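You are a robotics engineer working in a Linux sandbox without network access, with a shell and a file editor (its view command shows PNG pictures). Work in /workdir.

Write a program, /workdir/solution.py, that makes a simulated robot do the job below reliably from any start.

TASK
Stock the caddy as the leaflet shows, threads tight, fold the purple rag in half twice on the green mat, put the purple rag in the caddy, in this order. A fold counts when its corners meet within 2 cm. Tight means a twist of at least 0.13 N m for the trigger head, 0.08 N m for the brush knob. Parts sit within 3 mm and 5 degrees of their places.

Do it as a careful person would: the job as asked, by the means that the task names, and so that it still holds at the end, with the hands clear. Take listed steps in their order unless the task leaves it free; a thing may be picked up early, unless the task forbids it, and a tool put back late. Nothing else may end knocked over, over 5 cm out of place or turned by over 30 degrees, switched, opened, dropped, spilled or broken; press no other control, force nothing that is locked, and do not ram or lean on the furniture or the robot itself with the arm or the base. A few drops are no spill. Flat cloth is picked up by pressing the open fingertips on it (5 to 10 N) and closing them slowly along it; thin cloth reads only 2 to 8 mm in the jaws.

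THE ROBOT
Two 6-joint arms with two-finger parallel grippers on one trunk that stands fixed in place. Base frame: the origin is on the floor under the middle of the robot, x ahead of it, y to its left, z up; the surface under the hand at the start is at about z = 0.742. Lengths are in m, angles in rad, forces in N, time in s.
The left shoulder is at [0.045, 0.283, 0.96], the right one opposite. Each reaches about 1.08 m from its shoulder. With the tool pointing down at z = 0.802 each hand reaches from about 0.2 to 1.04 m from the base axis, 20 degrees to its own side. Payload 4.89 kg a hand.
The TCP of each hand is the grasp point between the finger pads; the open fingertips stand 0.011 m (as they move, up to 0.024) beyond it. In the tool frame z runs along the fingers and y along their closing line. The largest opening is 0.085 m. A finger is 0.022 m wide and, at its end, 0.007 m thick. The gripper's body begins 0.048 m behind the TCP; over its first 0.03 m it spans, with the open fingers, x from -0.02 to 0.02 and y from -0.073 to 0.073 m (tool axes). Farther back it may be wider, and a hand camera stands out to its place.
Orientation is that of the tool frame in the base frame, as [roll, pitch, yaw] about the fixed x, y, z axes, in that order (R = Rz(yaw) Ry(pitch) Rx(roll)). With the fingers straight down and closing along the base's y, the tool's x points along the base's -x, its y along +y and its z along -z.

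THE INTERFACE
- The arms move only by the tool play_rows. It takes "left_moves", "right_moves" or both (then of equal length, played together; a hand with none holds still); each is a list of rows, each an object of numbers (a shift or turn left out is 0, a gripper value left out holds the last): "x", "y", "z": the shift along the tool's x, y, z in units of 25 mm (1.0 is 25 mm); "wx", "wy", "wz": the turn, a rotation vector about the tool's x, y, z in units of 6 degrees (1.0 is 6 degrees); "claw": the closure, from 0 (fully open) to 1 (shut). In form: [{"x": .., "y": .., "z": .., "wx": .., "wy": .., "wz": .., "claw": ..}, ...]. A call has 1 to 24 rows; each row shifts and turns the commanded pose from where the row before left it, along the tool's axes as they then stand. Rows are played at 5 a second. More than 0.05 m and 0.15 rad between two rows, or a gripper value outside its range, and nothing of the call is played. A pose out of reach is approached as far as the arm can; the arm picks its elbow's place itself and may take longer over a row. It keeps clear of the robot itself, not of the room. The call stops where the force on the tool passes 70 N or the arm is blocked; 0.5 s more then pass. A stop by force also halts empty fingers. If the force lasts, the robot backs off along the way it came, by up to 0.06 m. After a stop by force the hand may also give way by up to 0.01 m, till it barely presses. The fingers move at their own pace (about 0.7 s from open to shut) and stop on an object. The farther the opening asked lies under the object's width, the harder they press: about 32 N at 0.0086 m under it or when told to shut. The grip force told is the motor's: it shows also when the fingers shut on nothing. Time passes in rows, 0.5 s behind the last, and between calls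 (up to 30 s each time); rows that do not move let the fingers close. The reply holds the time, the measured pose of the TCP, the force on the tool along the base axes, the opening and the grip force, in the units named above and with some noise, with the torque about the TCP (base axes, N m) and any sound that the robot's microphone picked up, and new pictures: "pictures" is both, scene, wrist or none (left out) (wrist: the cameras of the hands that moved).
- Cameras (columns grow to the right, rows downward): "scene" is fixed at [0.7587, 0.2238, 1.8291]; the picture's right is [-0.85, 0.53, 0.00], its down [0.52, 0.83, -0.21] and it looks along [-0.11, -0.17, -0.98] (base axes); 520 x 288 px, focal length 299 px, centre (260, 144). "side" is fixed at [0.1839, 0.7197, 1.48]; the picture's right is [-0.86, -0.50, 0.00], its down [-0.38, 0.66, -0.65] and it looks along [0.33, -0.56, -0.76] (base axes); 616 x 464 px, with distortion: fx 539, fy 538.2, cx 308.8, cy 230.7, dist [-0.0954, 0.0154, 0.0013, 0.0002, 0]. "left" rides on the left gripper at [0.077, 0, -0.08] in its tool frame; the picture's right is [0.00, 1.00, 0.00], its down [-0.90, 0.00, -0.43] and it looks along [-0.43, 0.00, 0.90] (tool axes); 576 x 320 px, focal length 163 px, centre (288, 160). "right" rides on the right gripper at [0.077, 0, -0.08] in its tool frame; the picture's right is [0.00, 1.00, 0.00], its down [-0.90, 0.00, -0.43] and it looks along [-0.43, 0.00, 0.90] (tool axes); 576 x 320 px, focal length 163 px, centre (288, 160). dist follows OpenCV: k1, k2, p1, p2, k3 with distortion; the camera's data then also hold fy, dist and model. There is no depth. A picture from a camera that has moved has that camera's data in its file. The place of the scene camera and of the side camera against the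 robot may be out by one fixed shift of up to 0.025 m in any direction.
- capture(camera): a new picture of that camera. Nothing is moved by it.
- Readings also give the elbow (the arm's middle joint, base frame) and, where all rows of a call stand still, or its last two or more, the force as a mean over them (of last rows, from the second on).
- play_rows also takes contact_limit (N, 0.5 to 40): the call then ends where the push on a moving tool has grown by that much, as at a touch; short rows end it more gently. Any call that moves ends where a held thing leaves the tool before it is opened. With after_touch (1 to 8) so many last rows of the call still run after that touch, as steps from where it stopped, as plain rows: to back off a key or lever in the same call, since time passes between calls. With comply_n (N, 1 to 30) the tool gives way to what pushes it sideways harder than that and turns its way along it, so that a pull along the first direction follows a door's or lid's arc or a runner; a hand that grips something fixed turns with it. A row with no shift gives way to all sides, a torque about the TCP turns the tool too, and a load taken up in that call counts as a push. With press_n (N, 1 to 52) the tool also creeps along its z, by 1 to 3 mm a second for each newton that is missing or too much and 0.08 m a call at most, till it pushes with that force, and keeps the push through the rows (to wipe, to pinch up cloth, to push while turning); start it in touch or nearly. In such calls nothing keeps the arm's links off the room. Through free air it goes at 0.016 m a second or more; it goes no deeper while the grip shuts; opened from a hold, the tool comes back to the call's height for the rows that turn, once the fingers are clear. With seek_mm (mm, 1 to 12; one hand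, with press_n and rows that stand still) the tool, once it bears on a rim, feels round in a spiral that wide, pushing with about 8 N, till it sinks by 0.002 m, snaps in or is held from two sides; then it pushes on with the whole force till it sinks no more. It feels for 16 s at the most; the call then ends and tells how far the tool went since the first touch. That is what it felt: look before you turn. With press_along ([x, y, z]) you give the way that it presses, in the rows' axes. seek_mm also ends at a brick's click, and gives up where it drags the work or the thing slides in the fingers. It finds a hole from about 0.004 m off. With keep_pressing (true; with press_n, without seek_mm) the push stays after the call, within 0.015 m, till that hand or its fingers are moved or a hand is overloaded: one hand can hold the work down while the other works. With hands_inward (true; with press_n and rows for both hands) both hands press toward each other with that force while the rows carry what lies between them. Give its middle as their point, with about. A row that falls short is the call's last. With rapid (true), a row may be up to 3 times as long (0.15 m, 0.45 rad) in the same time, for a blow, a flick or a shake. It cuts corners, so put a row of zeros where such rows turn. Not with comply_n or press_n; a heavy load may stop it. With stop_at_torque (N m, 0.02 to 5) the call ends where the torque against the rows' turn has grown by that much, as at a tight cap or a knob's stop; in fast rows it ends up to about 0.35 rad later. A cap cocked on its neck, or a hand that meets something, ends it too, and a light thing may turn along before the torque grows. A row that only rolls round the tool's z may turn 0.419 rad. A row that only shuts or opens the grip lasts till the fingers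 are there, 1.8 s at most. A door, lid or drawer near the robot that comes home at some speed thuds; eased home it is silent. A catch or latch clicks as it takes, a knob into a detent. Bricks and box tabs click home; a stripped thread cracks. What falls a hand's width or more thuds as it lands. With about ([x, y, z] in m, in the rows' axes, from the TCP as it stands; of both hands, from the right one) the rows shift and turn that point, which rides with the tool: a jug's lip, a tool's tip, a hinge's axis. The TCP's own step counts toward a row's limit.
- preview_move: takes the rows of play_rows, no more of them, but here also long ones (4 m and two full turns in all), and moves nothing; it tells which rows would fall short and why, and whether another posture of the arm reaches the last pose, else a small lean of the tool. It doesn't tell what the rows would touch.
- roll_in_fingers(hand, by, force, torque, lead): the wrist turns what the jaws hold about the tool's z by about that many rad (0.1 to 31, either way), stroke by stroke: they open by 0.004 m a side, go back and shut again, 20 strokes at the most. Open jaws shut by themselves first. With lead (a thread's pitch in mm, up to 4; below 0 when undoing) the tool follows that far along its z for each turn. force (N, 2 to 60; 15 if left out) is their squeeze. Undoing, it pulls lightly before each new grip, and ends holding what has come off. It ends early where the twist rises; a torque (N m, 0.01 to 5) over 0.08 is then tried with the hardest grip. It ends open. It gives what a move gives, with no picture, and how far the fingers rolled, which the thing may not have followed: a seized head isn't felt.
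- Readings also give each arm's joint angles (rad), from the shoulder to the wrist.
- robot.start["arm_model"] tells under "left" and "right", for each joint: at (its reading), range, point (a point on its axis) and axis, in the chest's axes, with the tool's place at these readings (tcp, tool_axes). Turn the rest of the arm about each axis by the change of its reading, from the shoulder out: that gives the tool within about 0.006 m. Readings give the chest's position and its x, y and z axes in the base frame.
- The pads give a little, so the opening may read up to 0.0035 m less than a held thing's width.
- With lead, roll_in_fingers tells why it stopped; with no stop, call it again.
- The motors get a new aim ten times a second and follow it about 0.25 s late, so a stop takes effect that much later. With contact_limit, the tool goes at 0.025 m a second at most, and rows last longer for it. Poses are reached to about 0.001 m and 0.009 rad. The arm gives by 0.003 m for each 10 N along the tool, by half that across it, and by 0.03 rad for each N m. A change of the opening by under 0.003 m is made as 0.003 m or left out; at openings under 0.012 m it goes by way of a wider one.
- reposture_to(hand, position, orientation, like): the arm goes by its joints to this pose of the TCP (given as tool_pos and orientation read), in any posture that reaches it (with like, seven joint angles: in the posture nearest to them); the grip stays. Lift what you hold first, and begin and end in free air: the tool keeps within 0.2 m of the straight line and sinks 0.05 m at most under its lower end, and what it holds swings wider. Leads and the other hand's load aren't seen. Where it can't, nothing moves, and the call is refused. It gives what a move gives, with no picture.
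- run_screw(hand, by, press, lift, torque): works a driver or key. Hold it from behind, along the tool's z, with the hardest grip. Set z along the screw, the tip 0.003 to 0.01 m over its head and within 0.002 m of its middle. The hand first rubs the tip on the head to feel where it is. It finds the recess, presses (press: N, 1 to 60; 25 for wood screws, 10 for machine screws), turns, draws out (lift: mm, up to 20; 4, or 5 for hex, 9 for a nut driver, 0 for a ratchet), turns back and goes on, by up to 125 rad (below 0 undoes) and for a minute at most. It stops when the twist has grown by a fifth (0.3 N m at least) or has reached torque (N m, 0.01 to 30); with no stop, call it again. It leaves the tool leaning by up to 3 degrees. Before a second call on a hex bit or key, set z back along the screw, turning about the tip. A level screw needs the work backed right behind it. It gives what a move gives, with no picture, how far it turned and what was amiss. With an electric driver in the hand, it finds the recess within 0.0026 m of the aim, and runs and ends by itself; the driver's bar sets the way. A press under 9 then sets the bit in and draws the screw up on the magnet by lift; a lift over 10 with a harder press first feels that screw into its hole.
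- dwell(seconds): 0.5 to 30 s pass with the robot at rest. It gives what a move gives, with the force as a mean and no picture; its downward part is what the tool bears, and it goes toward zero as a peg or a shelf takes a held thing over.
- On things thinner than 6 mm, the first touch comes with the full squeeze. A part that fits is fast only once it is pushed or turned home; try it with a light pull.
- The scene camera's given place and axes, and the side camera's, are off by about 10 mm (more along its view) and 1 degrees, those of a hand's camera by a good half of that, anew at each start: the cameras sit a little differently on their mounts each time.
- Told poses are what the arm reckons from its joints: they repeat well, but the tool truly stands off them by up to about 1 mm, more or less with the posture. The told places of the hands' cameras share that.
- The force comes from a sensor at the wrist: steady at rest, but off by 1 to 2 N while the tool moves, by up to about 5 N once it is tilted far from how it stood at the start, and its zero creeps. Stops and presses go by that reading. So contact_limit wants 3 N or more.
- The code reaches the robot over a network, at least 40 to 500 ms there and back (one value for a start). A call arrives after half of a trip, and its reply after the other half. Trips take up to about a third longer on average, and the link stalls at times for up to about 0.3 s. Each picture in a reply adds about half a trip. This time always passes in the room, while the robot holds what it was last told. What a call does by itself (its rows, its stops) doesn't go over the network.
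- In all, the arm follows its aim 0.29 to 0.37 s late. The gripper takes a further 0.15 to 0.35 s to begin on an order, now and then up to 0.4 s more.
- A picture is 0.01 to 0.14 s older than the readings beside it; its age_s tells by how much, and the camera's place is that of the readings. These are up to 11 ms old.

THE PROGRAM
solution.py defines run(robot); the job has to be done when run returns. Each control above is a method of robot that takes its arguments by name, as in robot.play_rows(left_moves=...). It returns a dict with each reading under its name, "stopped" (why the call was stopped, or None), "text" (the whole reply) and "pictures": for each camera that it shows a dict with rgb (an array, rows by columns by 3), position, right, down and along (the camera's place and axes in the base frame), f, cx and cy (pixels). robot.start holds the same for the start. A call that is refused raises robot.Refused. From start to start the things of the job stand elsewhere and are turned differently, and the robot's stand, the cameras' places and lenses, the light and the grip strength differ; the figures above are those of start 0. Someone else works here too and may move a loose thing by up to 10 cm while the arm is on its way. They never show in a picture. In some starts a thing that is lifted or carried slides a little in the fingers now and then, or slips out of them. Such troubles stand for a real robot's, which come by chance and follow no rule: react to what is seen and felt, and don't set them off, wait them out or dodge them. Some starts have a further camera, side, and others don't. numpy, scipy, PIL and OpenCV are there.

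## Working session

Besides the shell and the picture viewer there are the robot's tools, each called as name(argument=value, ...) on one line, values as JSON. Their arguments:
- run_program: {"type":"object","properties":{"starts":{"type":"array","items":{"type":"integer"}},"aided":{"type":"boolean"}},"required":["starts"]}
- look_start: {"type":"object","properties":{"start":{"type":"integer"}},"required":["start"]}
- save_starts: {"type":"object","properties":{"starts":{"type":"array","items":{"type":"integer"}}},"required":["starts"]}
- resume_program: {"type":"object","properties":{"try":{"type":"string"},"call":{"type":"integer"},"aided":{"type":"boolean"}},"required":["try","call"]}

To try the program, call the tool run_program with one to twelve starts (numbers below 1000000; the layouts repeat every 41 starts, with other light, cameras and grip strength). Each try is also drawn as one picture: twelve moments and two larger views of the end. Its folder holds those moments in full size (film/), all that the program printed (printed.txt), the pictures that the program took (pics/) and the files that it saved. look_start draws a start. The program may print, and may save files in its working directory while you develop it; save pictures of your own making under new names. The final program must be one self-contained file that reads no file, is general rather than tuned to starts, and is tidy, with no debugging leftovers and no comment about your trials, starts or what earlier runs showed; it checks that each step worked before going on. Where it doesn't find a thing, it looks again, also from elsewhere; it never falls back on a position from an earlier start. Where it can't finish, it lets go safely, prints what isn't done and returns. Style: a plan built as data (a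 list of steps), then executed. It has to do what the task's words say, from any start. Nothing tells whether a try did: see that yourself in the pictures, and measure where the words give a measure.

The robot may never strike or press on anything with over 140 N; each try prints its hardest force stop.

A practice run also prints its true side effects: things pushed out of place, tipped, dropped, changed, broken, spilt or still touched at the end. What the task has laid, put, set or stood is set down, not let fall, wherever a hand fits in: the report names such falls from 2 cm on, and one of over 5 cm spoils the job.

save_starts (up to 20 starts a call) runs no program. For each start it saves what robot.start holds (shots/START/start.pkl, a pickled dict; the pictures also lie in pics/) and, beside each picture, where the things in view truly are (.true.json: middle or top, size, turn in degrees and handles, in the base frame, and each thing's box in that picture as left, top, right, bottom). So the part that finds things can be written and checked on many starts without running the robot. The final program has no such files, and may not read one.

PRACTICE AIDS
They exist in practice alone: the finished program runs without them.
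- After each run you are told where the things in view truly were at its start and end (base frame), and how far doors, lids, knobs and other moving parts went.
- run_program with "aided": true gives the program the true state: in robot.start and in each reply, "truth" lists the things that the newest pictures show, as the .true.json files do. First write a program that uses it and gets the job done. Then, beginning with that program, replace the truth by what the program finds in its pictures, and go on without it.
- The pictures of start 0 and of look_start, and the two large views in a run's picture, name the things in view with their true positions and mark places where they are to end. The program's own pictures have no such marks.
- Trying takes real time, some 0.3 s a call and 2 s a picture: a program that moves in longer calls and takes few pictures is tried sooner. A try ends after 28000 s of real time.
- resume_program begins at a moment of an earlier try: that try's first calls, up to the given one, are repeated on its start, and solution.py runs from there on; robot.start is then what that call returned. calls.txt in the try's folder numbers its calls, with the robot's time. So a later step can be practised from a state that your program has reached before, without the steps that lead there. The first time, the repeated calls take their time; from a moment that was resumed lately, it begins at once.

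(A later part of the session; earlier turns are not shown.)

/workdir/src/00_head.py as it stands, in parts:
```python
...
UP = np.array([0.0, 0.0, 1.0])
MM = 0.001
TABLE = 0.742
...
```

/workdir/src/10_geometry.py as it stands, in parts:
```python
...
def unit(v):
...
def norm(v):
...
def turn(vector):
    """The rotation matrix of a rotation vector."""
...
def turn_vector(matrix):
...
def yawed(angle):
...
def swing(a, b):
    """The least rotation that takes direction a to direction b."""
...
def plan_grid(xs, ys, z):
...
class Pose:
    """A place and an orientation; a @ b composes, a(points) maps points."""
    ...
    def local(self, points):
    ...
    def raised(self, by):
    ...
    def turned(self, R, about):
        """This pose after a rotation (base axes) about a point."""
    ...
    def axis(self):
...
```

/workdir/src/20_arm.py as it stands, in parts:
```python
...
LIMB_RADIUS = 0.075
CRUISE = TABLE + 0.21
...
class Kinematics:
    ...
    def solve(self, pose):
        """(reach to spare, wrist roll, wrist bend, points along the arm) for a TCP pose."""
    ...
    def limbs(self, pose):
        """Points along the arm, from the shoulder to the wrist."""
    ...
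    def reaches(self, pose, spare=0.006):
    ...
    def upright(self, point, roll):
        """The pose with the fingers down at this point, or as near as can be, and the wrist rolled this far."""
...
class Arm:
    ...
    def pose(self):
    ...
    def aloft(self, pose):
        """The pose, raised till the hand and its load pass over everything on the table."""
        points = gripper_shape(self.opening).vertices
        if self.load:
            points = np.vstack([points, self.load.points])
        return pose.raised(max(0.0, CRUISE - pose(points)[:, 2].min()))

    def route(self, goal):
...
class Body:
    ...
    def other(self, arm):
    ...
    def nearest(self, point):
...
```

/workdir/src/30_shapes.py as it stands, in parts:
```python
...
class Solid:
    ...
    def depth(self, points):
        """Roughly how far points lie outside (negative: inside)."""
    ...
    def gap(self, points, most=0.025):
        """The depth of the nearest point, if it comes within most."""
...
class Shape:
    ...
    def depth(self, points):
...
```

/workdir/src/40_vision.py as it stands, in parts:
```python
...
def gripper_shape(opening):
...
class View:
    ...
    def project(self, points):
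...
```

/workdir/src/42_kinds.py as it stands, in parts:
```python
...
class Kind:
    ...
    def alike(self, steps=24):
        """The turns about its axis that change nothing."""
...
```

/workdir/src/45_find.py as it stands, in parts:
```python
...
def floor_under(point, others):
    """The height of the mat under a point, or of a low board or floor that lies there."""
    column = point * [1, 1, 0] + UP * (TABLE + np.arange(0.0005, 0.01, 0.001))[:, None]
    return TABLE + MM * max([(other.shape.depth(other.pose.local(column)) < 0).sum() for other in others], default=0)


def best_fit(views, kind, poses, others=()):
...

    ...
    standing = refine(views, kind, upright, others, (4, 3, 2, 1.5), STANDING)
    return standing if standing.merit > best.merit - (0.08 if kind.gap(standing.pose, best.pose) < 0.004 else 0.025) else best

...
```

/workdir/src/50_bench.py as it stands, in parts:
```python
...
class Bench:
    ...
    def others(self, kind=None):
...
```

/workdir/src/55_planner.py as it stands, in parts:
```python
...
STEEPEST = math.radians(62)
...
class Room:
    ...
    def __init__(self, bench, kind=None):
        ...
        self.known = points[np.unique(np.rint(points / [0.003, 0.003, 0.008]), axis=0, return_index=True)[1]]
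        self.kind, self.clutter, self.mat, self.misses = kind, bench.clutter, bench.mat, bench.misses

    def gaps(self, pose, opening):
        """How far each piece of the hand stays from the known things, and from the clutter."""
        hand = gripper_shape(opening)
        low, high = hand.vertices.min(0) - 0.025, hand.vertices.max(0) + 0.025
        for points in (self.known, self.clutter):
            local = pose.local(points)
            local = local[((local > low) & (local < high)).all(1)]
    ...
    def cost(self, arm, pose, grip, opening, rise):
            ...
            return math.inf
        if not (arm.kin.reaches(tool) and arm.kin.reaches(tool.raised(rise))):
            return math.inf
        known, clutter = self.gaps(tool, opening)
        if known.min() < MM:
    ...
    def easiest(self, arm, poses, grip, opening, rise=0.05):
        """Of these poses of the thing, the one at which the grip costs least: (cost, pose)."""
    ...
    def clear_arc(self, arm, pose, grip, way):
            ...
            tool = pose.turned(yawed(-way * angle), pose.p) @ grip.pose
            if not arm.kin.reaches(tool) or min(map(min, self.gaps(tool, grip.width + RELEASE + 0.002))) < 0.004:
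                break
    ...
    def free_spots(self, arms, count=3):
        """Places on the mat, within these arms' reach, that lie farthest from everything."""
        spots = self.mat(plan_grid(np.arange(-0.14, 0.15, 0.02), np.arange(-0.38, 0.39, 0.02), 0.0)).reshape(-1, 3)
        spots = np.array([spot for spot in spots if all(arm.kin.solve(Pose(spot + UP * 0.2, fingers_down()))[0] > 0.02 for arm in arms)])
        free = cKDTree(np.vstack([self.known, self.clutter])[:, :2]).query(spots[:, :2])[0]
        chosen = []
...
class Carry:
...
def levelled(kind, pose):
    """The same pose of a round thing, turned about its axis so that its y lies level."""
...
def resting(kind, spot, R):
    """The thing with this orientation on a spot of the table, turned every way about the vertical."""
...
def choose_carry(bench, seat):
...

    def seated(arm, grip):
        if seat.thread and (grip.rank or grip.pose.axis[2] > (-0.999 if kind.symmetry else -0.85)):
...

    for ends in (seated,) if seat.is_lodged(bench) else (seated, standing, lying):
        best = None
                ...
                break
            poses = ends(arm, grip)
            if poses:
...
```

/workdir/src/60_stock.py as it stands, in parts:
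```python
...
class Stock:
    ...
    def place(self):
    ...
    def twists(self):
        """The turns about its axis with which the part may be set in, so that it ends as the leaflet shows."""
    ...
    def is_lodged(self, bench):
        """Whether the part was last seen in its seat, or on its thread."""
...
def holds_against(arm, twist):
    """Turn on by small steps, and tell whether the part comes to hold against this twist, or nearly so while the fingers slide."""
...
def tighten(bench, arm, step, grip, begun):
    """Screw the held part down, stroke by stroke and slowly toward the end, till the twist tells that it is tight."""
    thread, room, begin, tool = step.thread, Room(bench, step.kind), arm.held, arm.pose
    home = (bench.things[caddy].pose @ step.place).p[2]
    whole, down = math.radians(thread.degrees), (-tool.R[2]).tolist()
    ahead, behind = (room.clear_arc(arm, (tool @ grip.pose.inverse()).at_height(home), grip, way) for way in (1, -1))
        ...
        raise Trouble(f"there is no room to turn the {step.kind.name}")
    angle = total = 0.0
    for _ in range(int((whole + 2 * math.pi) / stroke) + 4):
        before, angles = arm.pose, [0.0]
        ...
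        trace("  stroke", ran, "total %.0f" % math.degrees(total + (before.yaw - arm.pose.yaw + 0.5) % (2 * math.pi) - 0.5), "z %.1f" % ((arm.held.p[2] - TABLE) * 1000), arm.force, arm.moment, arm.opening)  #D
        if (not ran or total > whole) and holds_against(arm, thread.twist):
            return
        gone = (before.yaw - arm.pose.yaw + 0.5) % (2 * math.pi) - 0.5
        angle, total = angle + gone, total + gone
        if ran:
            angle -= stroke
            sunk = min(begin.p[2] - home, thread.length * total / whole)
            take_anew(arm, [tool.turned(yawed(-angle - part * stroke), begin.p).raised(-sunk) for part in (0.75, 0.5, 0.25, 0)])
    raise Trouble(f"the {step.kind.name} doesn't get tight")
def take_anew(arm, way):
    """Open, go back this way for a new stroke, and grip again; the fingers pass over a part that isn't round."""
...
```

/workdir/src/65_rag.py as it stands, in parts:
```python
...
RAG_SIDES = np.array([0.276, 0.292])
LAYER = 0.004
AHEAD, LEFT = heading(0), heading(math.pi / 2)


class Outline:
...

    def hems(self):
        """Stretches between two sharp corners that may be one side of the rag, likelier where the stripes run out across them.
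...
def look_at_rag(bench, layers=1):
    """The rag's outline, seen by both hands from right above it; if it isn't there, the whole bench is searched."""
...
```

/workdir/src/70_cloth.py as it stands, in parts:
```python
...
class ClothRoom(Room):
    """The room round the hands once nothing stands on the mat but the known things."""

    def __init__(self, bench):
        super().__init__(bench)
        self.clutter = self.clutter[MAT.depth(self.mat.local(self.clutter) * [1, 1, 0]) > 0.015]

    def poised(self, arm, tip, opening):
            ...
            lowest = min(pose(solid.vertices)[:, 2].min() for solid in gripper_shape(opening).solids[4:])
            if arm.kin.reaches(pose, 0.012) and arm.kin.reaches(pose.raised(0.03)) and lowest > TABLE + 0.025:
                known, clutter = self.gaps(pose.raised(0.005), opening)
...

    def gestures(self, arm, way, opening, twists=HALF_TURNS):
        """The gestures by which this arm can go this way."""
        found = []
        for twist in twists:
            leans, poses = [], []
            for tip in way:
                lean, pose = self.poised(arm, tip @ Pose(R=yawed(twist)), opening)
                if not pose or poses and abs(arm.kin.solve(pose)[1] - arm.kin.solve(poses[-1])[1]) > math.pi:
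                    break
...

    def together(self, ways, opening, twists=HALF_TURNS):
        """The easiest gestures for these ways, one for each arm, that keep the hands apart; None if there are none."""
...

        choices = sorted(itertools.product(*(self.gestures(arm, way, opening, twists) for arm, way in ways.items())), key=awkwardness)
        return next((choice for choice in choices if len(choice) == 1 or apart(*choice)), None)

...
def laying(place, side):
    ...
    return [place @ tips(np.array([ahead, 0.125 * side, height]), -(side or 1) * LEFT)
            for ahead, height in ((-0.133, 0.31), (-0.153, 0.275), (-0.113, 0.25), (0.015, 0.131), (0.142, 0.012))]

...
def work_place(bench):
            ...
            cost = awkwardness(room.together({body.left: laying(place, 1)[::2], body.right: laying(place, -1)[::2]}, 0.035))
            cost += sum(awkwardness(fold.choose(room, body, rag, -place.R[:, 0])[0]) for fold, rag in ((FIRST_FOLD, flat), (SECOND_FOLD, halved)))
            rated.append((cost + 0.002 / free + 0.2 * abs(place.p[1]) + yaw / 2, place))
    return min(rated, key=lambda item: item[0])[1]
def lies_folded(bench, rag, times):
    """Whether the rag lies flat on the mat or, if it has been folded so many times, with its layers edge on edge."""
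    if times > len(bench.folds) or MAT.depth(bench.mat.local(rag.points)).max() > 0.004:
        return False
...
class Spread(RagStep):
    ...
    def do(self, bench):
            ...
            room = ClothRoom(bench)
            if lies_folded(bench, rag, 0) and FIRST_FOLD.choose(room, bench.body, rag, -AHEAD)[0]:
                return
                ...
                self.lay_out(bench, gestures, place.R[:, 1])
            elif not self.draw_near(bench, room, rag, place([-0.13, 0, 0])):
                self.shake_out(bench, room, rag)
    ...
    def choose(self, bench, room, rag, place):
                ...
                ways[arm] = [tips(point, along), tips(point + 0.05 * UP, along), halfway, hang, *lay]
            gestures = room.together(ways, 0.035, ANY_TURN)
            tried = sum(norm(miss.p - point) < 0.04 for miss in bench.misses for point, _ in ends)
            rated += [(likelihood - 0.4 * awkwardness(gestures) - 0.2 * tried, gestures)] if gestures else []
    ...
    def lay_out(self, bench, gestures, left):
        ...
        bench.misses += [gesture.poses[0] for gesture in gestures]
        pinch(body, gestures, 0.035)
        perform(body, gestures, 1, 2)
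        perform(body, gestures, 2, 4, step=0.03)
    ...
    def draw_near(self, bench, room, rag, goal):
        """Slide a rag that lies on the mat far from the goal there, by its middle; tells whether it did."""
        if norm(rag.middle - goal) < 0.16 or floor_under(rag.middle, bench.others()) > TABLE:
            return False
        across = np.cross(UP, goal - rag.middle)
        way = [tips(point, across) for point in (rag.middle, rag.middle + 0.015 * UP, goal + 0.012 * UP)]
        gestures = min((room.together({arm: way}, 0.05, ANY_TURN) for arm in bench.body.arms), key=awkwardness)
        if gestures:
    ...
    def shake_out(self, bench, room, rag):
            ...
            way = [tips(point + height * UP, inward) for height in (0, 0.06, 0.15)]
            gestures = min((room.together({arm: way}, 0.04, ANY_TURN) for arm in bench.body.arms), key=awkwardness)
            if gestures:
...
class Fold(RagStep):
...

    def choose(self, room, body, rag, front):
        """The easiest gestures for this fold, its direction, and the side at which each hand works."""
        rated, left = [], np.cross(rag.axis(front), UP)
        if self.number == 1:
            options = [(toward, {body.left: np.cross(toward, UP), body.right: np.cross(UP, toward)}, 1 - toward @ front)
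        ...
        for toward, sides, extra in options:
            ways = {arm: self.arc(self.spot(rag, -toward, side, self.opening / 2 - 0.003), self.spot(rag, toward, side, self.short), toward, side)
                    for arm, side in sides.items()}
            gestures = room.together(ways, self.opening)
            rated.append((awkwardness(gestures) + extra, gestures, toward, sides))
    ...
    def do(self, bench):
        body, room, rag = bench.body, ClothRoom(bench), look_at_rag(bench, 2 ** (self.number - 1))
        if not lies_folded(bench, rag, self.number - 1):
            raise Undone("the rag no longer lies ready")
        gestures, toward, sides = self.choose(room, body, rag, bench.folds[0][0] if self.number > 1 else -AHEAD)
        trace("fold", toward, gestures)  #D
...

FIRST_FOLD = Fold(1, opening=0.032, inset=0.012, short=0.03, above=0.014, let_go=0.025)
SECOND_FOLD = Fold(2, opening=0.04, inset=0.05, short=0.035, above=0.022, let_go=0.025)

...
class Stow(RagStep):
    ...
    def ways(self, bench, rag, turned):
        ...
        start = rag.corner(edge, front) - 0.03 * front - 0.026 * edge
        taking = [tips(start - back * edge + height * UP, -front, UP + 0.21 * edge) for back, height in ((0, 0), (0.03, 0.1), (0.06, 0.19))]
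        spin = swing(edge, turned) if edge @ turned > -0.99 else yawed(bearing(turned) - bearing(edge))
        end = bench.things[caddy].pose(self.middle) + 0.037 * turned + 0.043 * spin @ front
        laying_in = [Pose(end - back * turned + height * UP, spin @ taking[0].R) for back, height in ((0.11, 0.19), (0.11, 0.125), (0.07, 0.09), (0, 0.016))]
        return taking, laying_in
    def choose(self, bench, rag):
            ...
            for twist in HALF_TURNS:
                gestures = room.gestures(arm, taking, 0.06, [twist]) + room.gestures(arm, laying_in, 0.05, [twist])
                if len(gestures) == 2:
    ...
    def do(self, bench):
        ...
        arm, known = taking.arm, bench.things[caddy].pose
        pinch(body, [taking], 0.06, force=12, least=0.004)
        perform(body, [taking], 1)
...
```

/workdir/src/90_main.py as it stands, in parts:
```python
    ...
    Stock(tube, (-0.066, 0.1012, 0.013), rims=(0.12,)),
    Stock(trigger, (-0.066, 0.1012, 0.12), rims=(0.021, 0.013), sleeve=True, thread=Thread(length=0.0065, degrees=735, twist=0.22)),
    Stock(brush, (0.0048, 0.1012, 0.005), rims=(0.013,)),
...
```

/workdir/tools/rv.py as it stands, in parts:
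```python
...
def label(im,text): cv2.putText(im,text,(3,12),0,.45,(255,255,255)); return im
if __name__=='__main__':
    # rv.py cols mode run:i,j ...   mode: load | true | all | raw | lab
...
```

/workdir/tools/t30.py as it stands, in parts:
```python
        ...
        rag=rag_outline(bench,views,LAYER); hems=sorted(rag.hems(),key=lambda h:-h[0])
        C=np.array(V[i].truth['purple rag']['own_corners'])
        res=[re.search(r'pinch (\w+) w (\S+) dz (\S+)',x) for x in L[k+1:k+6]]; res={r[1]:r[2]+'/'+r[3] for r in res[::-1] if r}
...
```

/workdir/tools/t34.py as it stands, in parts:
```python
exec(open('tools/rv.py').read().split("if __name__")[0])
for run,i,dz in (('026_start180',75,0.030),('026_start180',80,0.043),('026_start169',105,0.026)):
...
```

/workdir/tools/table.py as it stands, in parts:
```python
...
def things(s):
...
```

```bash
cd /workdir; export OMP_NUM_THREADS=1 OPENBLAS_NUM_THREADS=1; cat > tools/t35.py <<'EOF'
# close-ups of the rag with true corners: run:view ...
exec(open('tools/rv.py').read().split("if __name__")[0])
ims=[]
for a in sys.argv[2:]:
    run,ids=a.split(':'); ids=[int(i) for i in ids.split(',')]; b,V=rlog(run,ids)
    for i in ids:
        v=V[i]; t=v.truth['purple rag']; C=np.array(t['own_corners']); c=np.array(t['centre']); sc=2.2; h=(90,75)
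        im=overlay(v,[],c,h,sc); U=(v.project(C)-v.project(c)+h)*sc
        for j,u in enumerate(U): u=tuple(int(k) for k in u); cv2.circle(im,u,3,(255,255,0),1); cv2.putText(im,str(j),u,0,.4,(255,255,0))
        ims.append(label(im,'%s %d z%s'%(run[-3:],i,((C[:,2]-TABLE)*1000).round().astype(int))))
save(ims,int(sys.argv[1]))
EOF
python tools/t35.py 4 026_start194:95,96,98,99 026_start184:101,102,104,106; python3 - <<'EOF'
import pickle
d=pickle.load(open('/workdir/runs/026_start184/log.pkl','rb')); print(d['items'][-1]['truth']['purple rag'])
EOF
```

```text
{'name': 'purple rag', 'centre': [0.63, 0.213, 0.761], 'corners': [[0.556, 0.149, 0.759], [0.701, 0.146, 0.753], [0.703, 0.271, 0.764], [0.574, 0.292, 0.749]], 'top_z': 0.78, 'own_corners': [[0.577, 0.268, 0.749], [0.577, 0.288, 0.766], [0.578, 0.29, 0.753], [0.574, 0.292, 0.749]], 'lies_open': 0.26}
```

View /workdir/view/a.png

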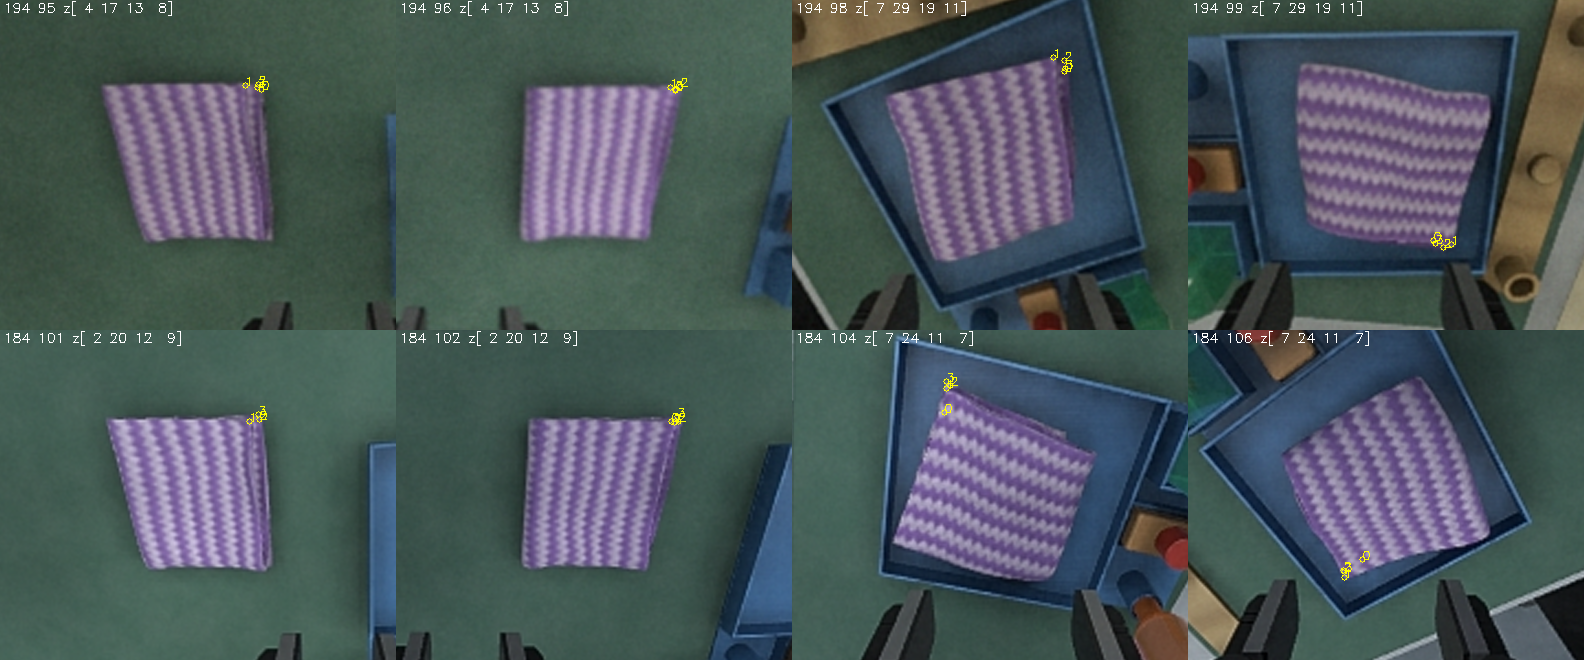

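```bash
cd /workdir; git init -q 2>/dev/null; mkdir -p bak && cp -r src bak/src_026; python3 - <<'EOF'
import re
def sub(f,a,b,n=1):
    s=open(f).read(); assert s.count(a)>=1,(f,a); assert n==0 or s.count(a)==n,(f,a,s.count(a)); open(f,'w').write(s.replace(a,b))
# --- finding
sub('src/45_find.py','''    column = point * [1, 1, 0] + UP * (TABLE + np.arange(0.0005, 0.01, 0.001))[:, None]
    return TABLE + MM * max([(other.shape.depth(other.pose.local(column)) < 0).sum() for other in others], default=0)
''','''    tops = [other.pose(solid.vertices)[:, 2].max() for other in others for solid in other.shape.solids
            if solid.depth(other.pose.local(point * [1, 1, 0] + UP * (TABLE + MM))) < 0]
    return max([top for top in tops if top < TABLE + 0.01], default=TABLE)
''')
sub('src/45_find.py','(0.08 if kind.gap(standing.pose, best.pose) < 0.004 else 0.025)','(0.15 if kind.gap(standing.pose, best.pose) < 0.0055 else 0.025)')
# --- limbs
sub('src/20_arm.py','''        """The pose, raised till the hand and its load pass over everything on the table."""
        points = gripper_shape(self.opening).vertices
        if self.load:
            points = np.vstack([points, self.load.points])
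        return pose.raised(max(0.0, CRUISE - pose(points)[:, 2].min()))
''','''        """The pose, raised till the wrist, the hand and its load pass over everything on the table."""
        points = gripper_shape(self.opening).vertices
        if self.load:
            points = np.vstack([points, self.load.points])
        lowest = min(pose(points)[:, 2].min(), self.kin.solve(pose)[3][1:, 2].min() - LIMB_RADIUS)
        return pose.raised(max(0.0, CRUISE - lowest))
''')
sub('src/55_planner.py','''        self.kind, self.clutter, self.mat, self.misses = kind, bench.clutter, bench.mat, bench.misses
''','''        self.kind, self.clutter, self.mat, self.misses = kind, bench.clutter, bench.mat, bench.misses
        self.tree = cKDTree(np.vstack([self.known, self.clutter]))

    def admits(self, arm, tool, rise):
        """Whether the arm reaches this pose of the tool, and one so much higher, with its links clear of everything."""
        return (arm.kin.reaches(tool) and arm.kin.reaches(tool.raised(rise))
                and self.tree.query(arm.kin.limbs(tool), distance_upper_bound=0.1)[0].min() > LIMB_RADIUS)
''')
sub('src/55_planner.py','''        if not (arm.kin.reaches(tool) and arm.kin.reaches(tool.raised(rise))):
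            return math.inf
''','''        if not self.admits(arm, tool, rise):
            return math.inf
''')
sub('src/55_planner.py','''            if not arm.kin.reaches(tool) or min(map''','''            if not self.admits(arm, tool, 0.0) or min(map''')
sub('src/55_planner.py','''        spots = self.mat(plan_grid(np.arange(-0.14, 0.15, 0.02),''','''        spots = self.mat(plan_grid(np.arange(-0.12, 0.15, 0.02),''')
sub('src/55_planner.py','''        free = cKDTree(np.vstack([self.known, self.clutter])[:, :2]).query(spots[:, :2])[0]''','''        free = cKDTree(self.tree.data[:, :2]).query(spots[:, :2])[0]''')
s=open('src/55_planner.py').read(); i=s.index('    def seated(arm, grip):'); j=s.index('    for ends in (seated,)')
s=s[:i]+'''    def seated(arm, grip, start):
        if seat.thread and (grip.rank or grip.pose.axis[2] > (-0.999 if kind.symmetry else -0.85)):
            return []
        return starts if seat.is_lodged(bench) else [home @ twist for twist in seat.twists()]

    @functools.cache
    def spots(arm):
        return room.free_spots({arm, bench.body.nearest(home.p)})

    def standing(arm, grip, start):
        return [pose for spot in spots(arm) for pose in resting(kind, spot, np.eye(3))] if kind is not tube else []

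    def lying(arm, grip, start):
        up = min((sign * np.cross(UP, grip.pose.R[:, 1]) for sign in (-1, 1)), key=lambda up: up @ grip.pose.axis)
        R = start.R if abs(start.axis[2]) < 0.3 else np.array([UP, np.cross(up, UP), up])
        poses = [pose for spot in spots(arm) for pose in resting(kind, spot, R)]
        return [pose for pose in poses if can_stand_up(*np.r_[pose.p, turn_vector(pose.R)].round(4))]

    @functools.cache
    def can_stand_up(*place):
        """Whether a hand has an easy grip on the part, lying so, by which it can also hold it upright."""
        poses = [levelled(kind, Pose(place[:3], turn(place[3:]))) @ twist for twist in kind.alike(2)]
        return any(room.easiest(arm, poses, grip, grip.opening)[0] < 3.5
                   for grip in kind.grips if math.pi - grip.pose.tilt < STEEPEST for arm in bench.body.arms)

'''+s[j:]
s=s.replace('poses = ends(arm, grip)','poses = ends(arm, grip, start)'); open('src/55_planner.py','w').write(s)
EOF
sed -n 1,60p src/10_geometry.py | grep -n "def turn\|def swing\|def unit\|def wrap" -A3; grep -n "def gripper_shape" -B3 -A22 src/*.py; grep -n "def depth" -A4 src/30_shapes.py | head -8
```

```text
3:def unit(v):
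4-    v = np.asarray(v, float)
5-    return v / np.maximum(np.linalg.norm(v, axis=-1, keepdims=True), 1e-12)
6-
--
12:def wrap(angle, period=2 * math.pi):
13-    return (angle + period / 2) % period - period / 2
14-
15-
16:def turn(vector):
17-    """The rotation matrix of a rotation vector."""
18-    return cv2.Rodrigues(np.asarray(vector, float))[0]
19-
--
21:def turn_vector(matrix):
22-    return Rotation.from_matrix(matrix).as_rotvec()
23-
24-
--
30:def swing(a, b):
31-    """The least rotation that takes direction a to direction b."""
32-    axis = np.cross(a, b)
33-    return turn(unit(axis) * math.atan2(norm(axis), np.dot(a, b)))
src/40_vision.py-42-    return values.reshape(-1, *image.shape[2:])[:len(flat)].reshape(*uv.shape[:-1], *image.shape[2:])
src/40_vision.py-43-
src/40_vision.py-44-
src/40_vision.py:45:def gripper_shape(opening):
src/40_vision.py-46-    return gripper_at(round(opening / MM))
src/40_vision.py-47-
src/40_vision.py-48-
src/40_vision.py-49-@functools.cache
src/40_vision.py-50-def gripper_at(millimetres):
src/40_vision.py-51-    """The gripper and the wrist in the tool frame: fingers, their links, palm, body, the box behind it, camera, wrist."""
src/40_vision.py-52-    half, tip = millimetres / 2, finger_reach(millimetres * MM) / MM
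src/40_vision.py-53-    solids = []
src/40_vision.py-54-    for sign in (-1, 1):
src/40_vision.py-55-        def cut(width, inner, outer, z):
src/40_vision.py-56-            return oblong(width, outer - inner, z, (0, sign * (inner + outer) / 2))
src/40_vision.py-57-        solids += [Solid(cut(22, half, half + 7, tip), cut(22, half, half + 9, tip - 20), cut(24, half, half + 14, tip - 38)),
src/40_vision.py-58-                   Solid(cut(28, half + 1, half + 17, tip - 38), cut(38, half + 2, half + 30, tip - 56),
src/40_vision.py-59-                         cut(40, 2, min(73, half + 48), -66), cut(40, 0, min(66, half + 50), -92))]
src/40_vision.py-60-    return Shape(*solids, block(42, 76, -85, -48), block(42, 88, -105, -83), rod(78, -200, -96), block(32, 38, -124, -80, (-45, 0)),
src/40_vision.py-61-                 block(50, 30, -120, -88, (56, 0)), block(38, 32, -108, -72, (84, 0)), rod(84, -300, -200))
src/40_vision.py-62-
src/40_vision.py-63-
src/40_vision.py-64-class View:
src/40_vision.py-65-    """A picture with its camera, and the colour name of each pixel."""
src/40_vision.py-66-
src/40_vision.py-67-    def __init__(self, picture, arm=None):
48:    def depth(self, points):
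49-        """Roughly how far points lie outside (negative: inside)."""
50-        return (points @ self.planes[:, :3].T + self.planes[:, 3]).max(-1)
51-
52-    def gap(self, points, most=0.025):
--
102:    def depth(self, points):
103-        return np.min([solid.depth(points) for solid in self.solids], axis=0)
```

```bash
cd /workdir; python3 - <<'EOF'
import pickle,glob
d=pickle.load(open('/workdir/runs/026_start189/log.pkl','rb'))
for i in (49,53,54,55,57,-1):
    T=d['items'][i]['truth']; print(i,[(T[k]['centre'],T[k]['yaw'],T[k]['tilt']) for k in ('seat brush','brush knob')])
print(d['items'][-1]['truth']['brush knob'])
for f in sorted(glob.glob('/workdir/runs/026_*/log.pkl')):
    T=pickle.load(open(f,'rb'))['items'][-1]['truth']; print(f[-11:-8],T['seat brush']['centre'][2],T['brush knob']['centre'][2],end=' | ')
EOF
grep -n "" runs/026_start189/calls.txt | sed -n '230,233p;244,247p' | cut -c1-220
```

```text
49 [([0.734, 0.107, 0.77], -167.0, 0), ([0.622, -0.384, 0.755], 5.0, 0)]
53 [([0.734, 0.107, 0.77], -167.0, 0), ([0.622, -0.384, 0.755], 5.0, 0)]
54 [([0.734, 0.107, 0.77], -167.0, 0), ([0.733, 0.106, 0.824], 28.0, 4)]
55 [([0.734, 0.104, 0.77], -168.0, 0), ([0.734, 0.104, 0.796], 101.0, 0)]
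57 [([0.734, 0.104, 0.77], -168.0, 0), ([0.734, 0.104, 0.796], 101.0, 0)]
-1 [([0.734, 0.104, 0.77], -168.0, 0), ([0.734, 0.104, 0.796], 101.0, 0)]
{'name': 'brush knob', 'centre': [0.734, 0.104, 0.796], 'size': [0.028, 0.028, 0.026], 'yaw': 101.0, 'tilt': 0, 'foot_top_z': [0.783, 0.809]}
166 0.77 0.794 | 169 0.77 0.794 | 173 0.77 0.794 | 177 0.77 0.794 | 180 0.77 0.794 | 182 0.77 0.794 | 183 0.765 0.755 | 184 0.77 0.794 | 186 0.77 0.794 | 189 0.77 0.796 | 194 0.77 0.794 | 197 0.76 0.76 | 230:230 622.5 s play_rows
231:231 625.7 s play_rows
232:232 626.7 s play_rows
233:233 627.6 s play_rows
244:244 638.0 s play_rows
245:245 638.9 s play_rows
246:246 640.2 s play_rows
247:247 641.6 s play_rows
```

```bash
cd /workdir; python3 - <<'EOF'
def sub(f,a,b,n=1):
    s=open(f).read(); assert s.count(a)==n,(f,a,s.count(a)); open(f,'w').write(s.replace(a,b))
f='src/60_stock.py'
sub(f,'''    """Screw the held part down, stroke by stroke and slowly toward the end, till the twist tells that it is tight."""''',
'''    """Screw the held part down, stroke by stroke and slowly toward the end, till the twist tells that it is tight.

    Where that comes before the thread's whole turn, it has to come again at once with a new grip.
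    """''')
sub(f,'''    angle = total = 0.0
    for _ in range(int((whole + 2 * math.pi) / stroke) + 4):''','''    angle, total, firm = 0.0, 0.0, False
    for _ in range(int((whole + 2 * math.pi) / stroke) + 7):''')
sub(f,'''        if (not ran or total > whole) and holds_against(arm, thread.twist):
            return
        gone = (before.yaw - arm.pose.yaw + 0.5) % (2 * math.pi) - 0.5
        angle, total = angle + gone, total + gone
        if ran:
            angle -= stroke
''','''        firm, was_firm = (not ran or total > whole) and holds_against(arm, thread.twist), firm
        gone = (before.yaw - arm.pose.yaw + 0.5) % (2 * math.pi) - 0.5
        angle, total = angle + gone, total + gone
        if firm and (total > whole - 0.3 or was_firm and gone < 0.5):
            return
        if ran or firm:
            angle = angle - stroke * ran if step.kind.symmetry else ahead - stroke
''')
sub(f,'''            take_anew(arm, [tool.turned(yawed(-angle - part * stroke), begin.p).raised(-sunk) for part in (0.75, 0.5, 0.25, 0)])''',
'''            take_anew(arm, [tool.turned(yawed(-back), begin.p).raised(-sunk) for back in np.linspace(reached, angle, 5)[1:]])''')
sub(f,'''            angle = angle - stroke * ran if''','''            reached, angle = angle, angle - stroke * ran if''')
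sub('src/90_main.py','degrees=735','degrees=737')

f='src/65_rag.py'
sub(f,'''    def hems(self):''','''    def bite(self, tip, opening, layers):
        """The upright fingertips, moved along their closing line till one stands outside the nearer edge, and tipped to bring it low."""
        local = tip.local(self.points)
        crossings = np.r_[local[abs(local[:, 0]) < 0.012, 1], 1.0]
        nearest = crossings[abs(crossings).argmin()]
        if abs(nearest) > opening:
            return tip
        outward = np.sign(nearest) * tip.R[:, 1]
        edge = (np.sign(nearest) * crossings[abs(crossings - nearest) < 0.012]).max()
        return Pose(tip.p + outward * (edge + BITE_GAP - opening / 2), swing(UP, UP * opening + outward * BITE_DIP * layers) @ tip.R)

    def hems(self):''')
sub(f,'''LAYER = 0.004
''','''LAYER = 0.004
BITE_GAP, BITE_DIP = 0.0065, 0.0035
''')
f='src/70_cloth.py'
sub(f,'''            if arm.kin.reaches(pose, 0.012) and arm.kin.reaches(pose.raised(0.03)) and lowest > TABLE + 0.025:''',
'''            if arm.kin.reaches(pose, 0.012) and self.admits(arm, pose, 0.03) and lowest > TABLE + 0.025:''')
sub(f,'''    """The room round the hands once nothing stands on the mat but the known things."""

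    def __init__(self, bench):
        super().__init__(bench)
''','''    """The room round the hands once nothing stands on the mat but the known things, and the rag as last seen."""

    def __init__(self, bench):
        super().__init__(bench)
        self.rag = bench.rag
''')
sub(f,'''    def gestures(self, arm, way, opening, twists=HALF_TURNS):
        """The gestures by which this arm can go this way."""
        found = []
        for twist in twists:
            leans, poses = [], []
            for tip in way:
                lean, pose = self.poised(arm, tip @ Pose(R=yawed(twist)), opening)
''','''    def gestures(self, arm, way, opening, twists=HALF_TURNS, layers=0):
        """The gestures by which this arm can go this way; with layers, it begins by taking so many at the rag's edge."""
        found = []
        for twist in twists:
            first, *further = (tip @ Pose(R=yawed(twist)) for tip in way)
            leans, poses = [], []
            for tip in (self.rag.bite(first, opening, layers) if layers else first, *further):
                lean, pose = self.poised(arm, tip, opening)
''')
sub(f,'''    def together(self, ways, opening, twists=HALF_TURNS):''','''    def together(self, ways, opening, twists=HALF_TURNS, layers=0):''')
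sub(f,'''        choices = sorted(itertools.product(*(self.gestures(arm, way, opening, twists) for arm, way in ways.items())), key=awkwardness)
''','''        choices = itertools.product(*(self.gestures(arm, way, opening, twists, layers) for arm, way in ways.items()))
        choices = sorted(choices, key=awkwardness)
''')
sub(f,'((-0.133, 0.31), (-0.153, 0.275), (-0.113, 0.25), (0.015, 0.131), (0.142, 0.012))','((-0.155, 0.31), (-0.175, 0.275), (-0.135, 0.25), (-0.007, 0.131), (0.12, 0.012))')
sub(f,'''            cost += sum(awkwardness(fold.choose(room, body, rag, -place.R[:, 0])[0]) for fold, rag in ((FIRST_FOLD, flat), (SECOND_FOLD, halved)))
''','''            for fold, room.rag in ((FIRST_FOLD, flat), (SECOND_FOLD, halved)):
                cost += awkwardness(fold.choose(room, body, -place.R[:, 0])[0])
''')
sub(f,'MAT.depth(bench.mat.local(rag.points)).max() > 0.004','MAT.depth(bench.mat.local(rag.points)).max() > 0.012')
sub(f,'FIRST_FOLD.choose(room, bench.body, rag, -AHEAD)[0]','FIRST_FOLD.choose(room, bench.body, -AHEAD)[0]')
sub(f,'gestures = room.together(ways, 0.035, ANY_TURN)\n            tried','gestures = room.together(ways, 0.038, ANY_TURN, 1)\n            tried')
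sub(f,'        pinch(body, gestures, 0.035)\n        perform(body, gestures, 1, 2)','        pinch(body, gestures, 0.038)\n        perform(body, gestures, 1, 2)')
sub(f,'self.draw_near(bench, room, rag, place([-0.13, 0, 0]))','self.draw_near(bench, room, rag, bench.mat([-0.13, bench.mat.local(place.p)[1] - 0.03, 0]))')
sub(f,'''        if norm(rag.middle - goal) < 0.16 or floor_under(rag.middle, bench.others()) > TABLE:
            return False
        across = np.cross(UP, goal - rag.middle)
        way = [tips(point, across) for point in (rag.middle, rag.middle + 0.015 * UP, goal + 0.012 * UP)]
''','''        start = rag.middle + 0.025 * unit(goal - rag.middle)
        if norm(start - goal) < 0.11 or floor_under(start, bench.others()) > TABLE:
            return False
        way = [tips(point, np.cross(UP, goal - start)) for point in (start, start + 0.015 * UP, goal + 0.012 * UP)]
''')
sub(f,'by its middle; tells','by its nearer half; tells')
sub(f,'gestures = min((room.together({arm: way}, 0.04, ANY_TURN) for arm','gestures = min((room.together({arm: way}, 0.04, ANY_TURN, 1) for arm')
sub(f,'''    def choose(self, room, body, rag, front):
        """The easiest gestures for this fold, its direction, and the side at which each hand works."""
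        rated, left = [], np.cross(rag.axis(front), UP)
''','''    def choose(self, room, body, front):
        """The easiest gestures for this fold, its direction, and the side at which each hand works."""
        rated, rag, left = [], room.rag, np.cross(room.rag.axis(front), UP)
''')
sub(f,'self.spot(rag, -toward, side, self.opening / 2 - 0.003)','self.spot(rag, -toward, side, 0.013)')
sub(f,'gestures = room.together(ways, self.opening)','gestures = room.together(ways, self.opening, layers=self.number)')
sub(f,'''        body, room, rag = bench.body, ClothRoom(bench), look_at_rag(bench, 2 ** (self.number - 1))''','''        body, rag = bench.body, look_at_rag(bench, self.number)''')
sub(f,'self.choose(room, body, rag, bench.folds[0][0]','self.choose(ClothRoom(bench), body, bench.folds[0][0]')
sub(f,'Fold(1, opening=0.032,','Fold(1, opening=0.035,')
sub(f,'Fold(2, opening=0.04,','Fold(2, opening=0.043,')
sub(f,'''        taking = [tips(start - back * edge + height * UP, -front, UP + 0.21 * edge) for back, height in ((0, 0), (0.03, 0.1), (0.06, 0.19))]
''','''        taking = [tips(start - back * edge + height * UP, -front, UP + lean * edge) for back, height, lean in ((0, 0, 0), (0.03, 0.1, 0.21), (0.06, 0.19, 0.21))]
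''')
sub(f,'spin @ taking[0].R)','spin @ taking[-1].R)')
sub(f,'room.gestures(arm, taking, 0.06, [twist])','room.gestures(arm, taking, 0.063, [twist], 4)')
sub(f,'pinch(body, [taking], 0.06, force=12','pinch(body, [taking], 0.063, force=12')
EOF
export OMP_NUM_THREADS=1 OPENBLAS_NUM_THREADS=1; cat tools/t29.py | head -30; time python tools/t22.py 026_start183:43 026_start183:39 026_start169:10 026_start197:10 026_start180:10 026_start189:10
```

```text
exec(open('tools/rv.py').read().split("if __name__")[0])
import json
b,V=rlog('025_start143',list(range(11))); views=[V[i] for i in range(10)]; c=np.array(V[9].truth['purple rag']['centre'])
bench0=Bench(b); bench0.mat=V[10].mat; bench0.things=V[10].things; O=rag_outline(bench0,sorted(views,key=lambda w:norm((w.pose.p-c)[:2]))[:2],LAYER); H=O.hems(); CL=bench0.mat.local(b.clutter)
def G(gs): return ' '.join('%s%d/%d~%d'%(g.arm.side[0],math.degrees(g.twist),round(180-math.degrees(g.poses[0].tilt)),round(g.cost*10)) for g in gs) if gs else 'NONE'
def one(n):
    T={}
    for f in glob.glob(f'shots/{n}/pics/*.true.json'):
        d=json.load(open(f)); d=d['things'] if isinstance(d,dict) else d
        for t in d: T[t['name']+('_top' if 'top' in t else '')]=t
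    t0=time.time(); bench=Bench(b); M=np.array(T['green mat_top']['top']); bench.mat=Pose(M).at_height(TABLE); bench.clutter=bench.mat(CL)
    t=T['caddy']; R=yawed(math.radians(t['yaw'])); bench.things[rack]=Sighting(RACK,bench.mat.shifted([0,0.41,0]))
    for step in PLAN[1:9]: bench.seated[step.kind]=step.place
    bench.note(caddy,Sighting(CADDY,Pose(np.array(t['centre'])-R@CADDY.middle,R).at_height(TABLE)))
    d=(np.array(T['purple rag']['centre'])-c)*[1,1,0]; rag=Outline(O.points+d); rag.hems=lambda:[(l,[(p+d,a) for p,a in e]) for l,e in H]
    room=ClothRoom(bench); P=work_place(bench); m=P.p; g=Spread().choose(bench,room,rag,P)
    out='%2d mat %.2f %5.2f cad %.2f %4d place %5.2f %5.2f %2d | sp %s'%(n,*M[:2],t['centre'][1]-M[1],t['yaw'],*(m-M)[:2],math.degrees(P.yaw),G(g))
    flat=Outline(P(oblong(.292,.276,0))); g,tw,_=FIRST_FOLD.choose(room,b,flat,-AHEAD); out+=' | f1 '+G(g)
    half=Outline(P(oblong(.15,.276,0,(-.06,0)))); g,tw2,_=SECOND_FOLD.choose(room,b,half,tw); out+=' | f2 %s %d'%(G(g),round(tw2[1]))
    bench.folds=[(tw,0),(tw2,0)]; q=Outline(P(oblong(.15,.142,0,(-.06,0)))+tw2*.052)
    try: out+=' | st '+G(PLAN[-1].choose(bench,q))
    except Trouble: out+=' | st NONE'
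    return out+' %.0fs'%(time.time()-t0)
from multiprocessing import Pool
for l in Pool(2).imap(one,[int(a) for a in sys.argv[1:]] or range(41),1): print(l,flush=True)
026_start183:43 | head R2.0 r1 4>4 R4.5 r1 43>60 L2.7 r0 0>0 arc5.7 (9s) | brush R3.0 r1 15>15 (1s) | knob L4.0 r0 15>15 arc2.3 (5s) | handle L1.6 r0 0>0 (3s) | roll L1.8 r0 0>0 (5s) | cover R2.0 r0 0>0 (4s)
026_start183:39 | head L2.1 r1 4>4 R4.6 r1 42>60 L2.7 r0 0>0 arc5.7 (7s) | brush R3.0 r1 15>15 (1s) | knob L4.0 r0 15>15 arc2.3 (5s) | handle L1.6 r0 0>0 (3s) | roll L1.8 r0 0>0 (5s) | cover R2.0 r0 0>0 (4s)
026_start169:10 | bottle R1.9 r0 15>15 (1s) | tube L2.3 r0 0>0 (2s) | head L2.4 r0 0>0 arc5.7 (1s) | brush R3.1 r1 15>15 (0s) | knob R4.0 r0 15>15 arc2.3 (4s) | handle L1.9 r0 15>15 (3s) | roll R1.8 r0 0>0 (3s) | cover R2.1 r0 0>0 (4s)
026_start197:10 | bottle R2.5 r0 30>30 (1s) | tube L2.3 r0 2>0 (2s) | head L2.7 r0 0>0 arc5.7 (1s) | brush R3.0 r1 15>15 (0s) | knob R4.2 r0 15>15 arc2.1 (2s) | handle L1.9 r0 15>15 (3s) | roll R2.0 r0 15>15 (2s) | cover R2.3 r0 15>15 (4s)
026_start180:10 | bottle L1.7 r0 0>0 (1s) | tube L2.3 r0 0>0 (2s) | head L2.6 r0 0>0 arc5.7 (1s) | brush L3.0 r1 15>15 (1s) | knob R5.7 r0 30>30 arc1.5 (2s) | handle L2.5 r0 30>30 (3s) | roll R2.7 r0 30>30 (3s) | cover L2.3 r0 15>15 (4s)
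026_start189:10 | bottle R1.9 r0 15>15 (0s) | tube L2.2 r0 0>0 (2s) | head L2.2 r1 4>4 R4.2 r1 27>60 L2.4 r0 0>0 arc5.7 (8s) | brush R3.0 r1 15>15 (1s) | knob R4.0 r0 15>15 arc2.3 (3s) | handle L3.3 r1 36>15 L3.8 r0 30>60 (6s) | roll R1.8 r0 0>0 (6s) | cover R2.0 r0 0>0 (6s)
real	1m17.386s
user	2m14.016s
sys	0m0.545s
```

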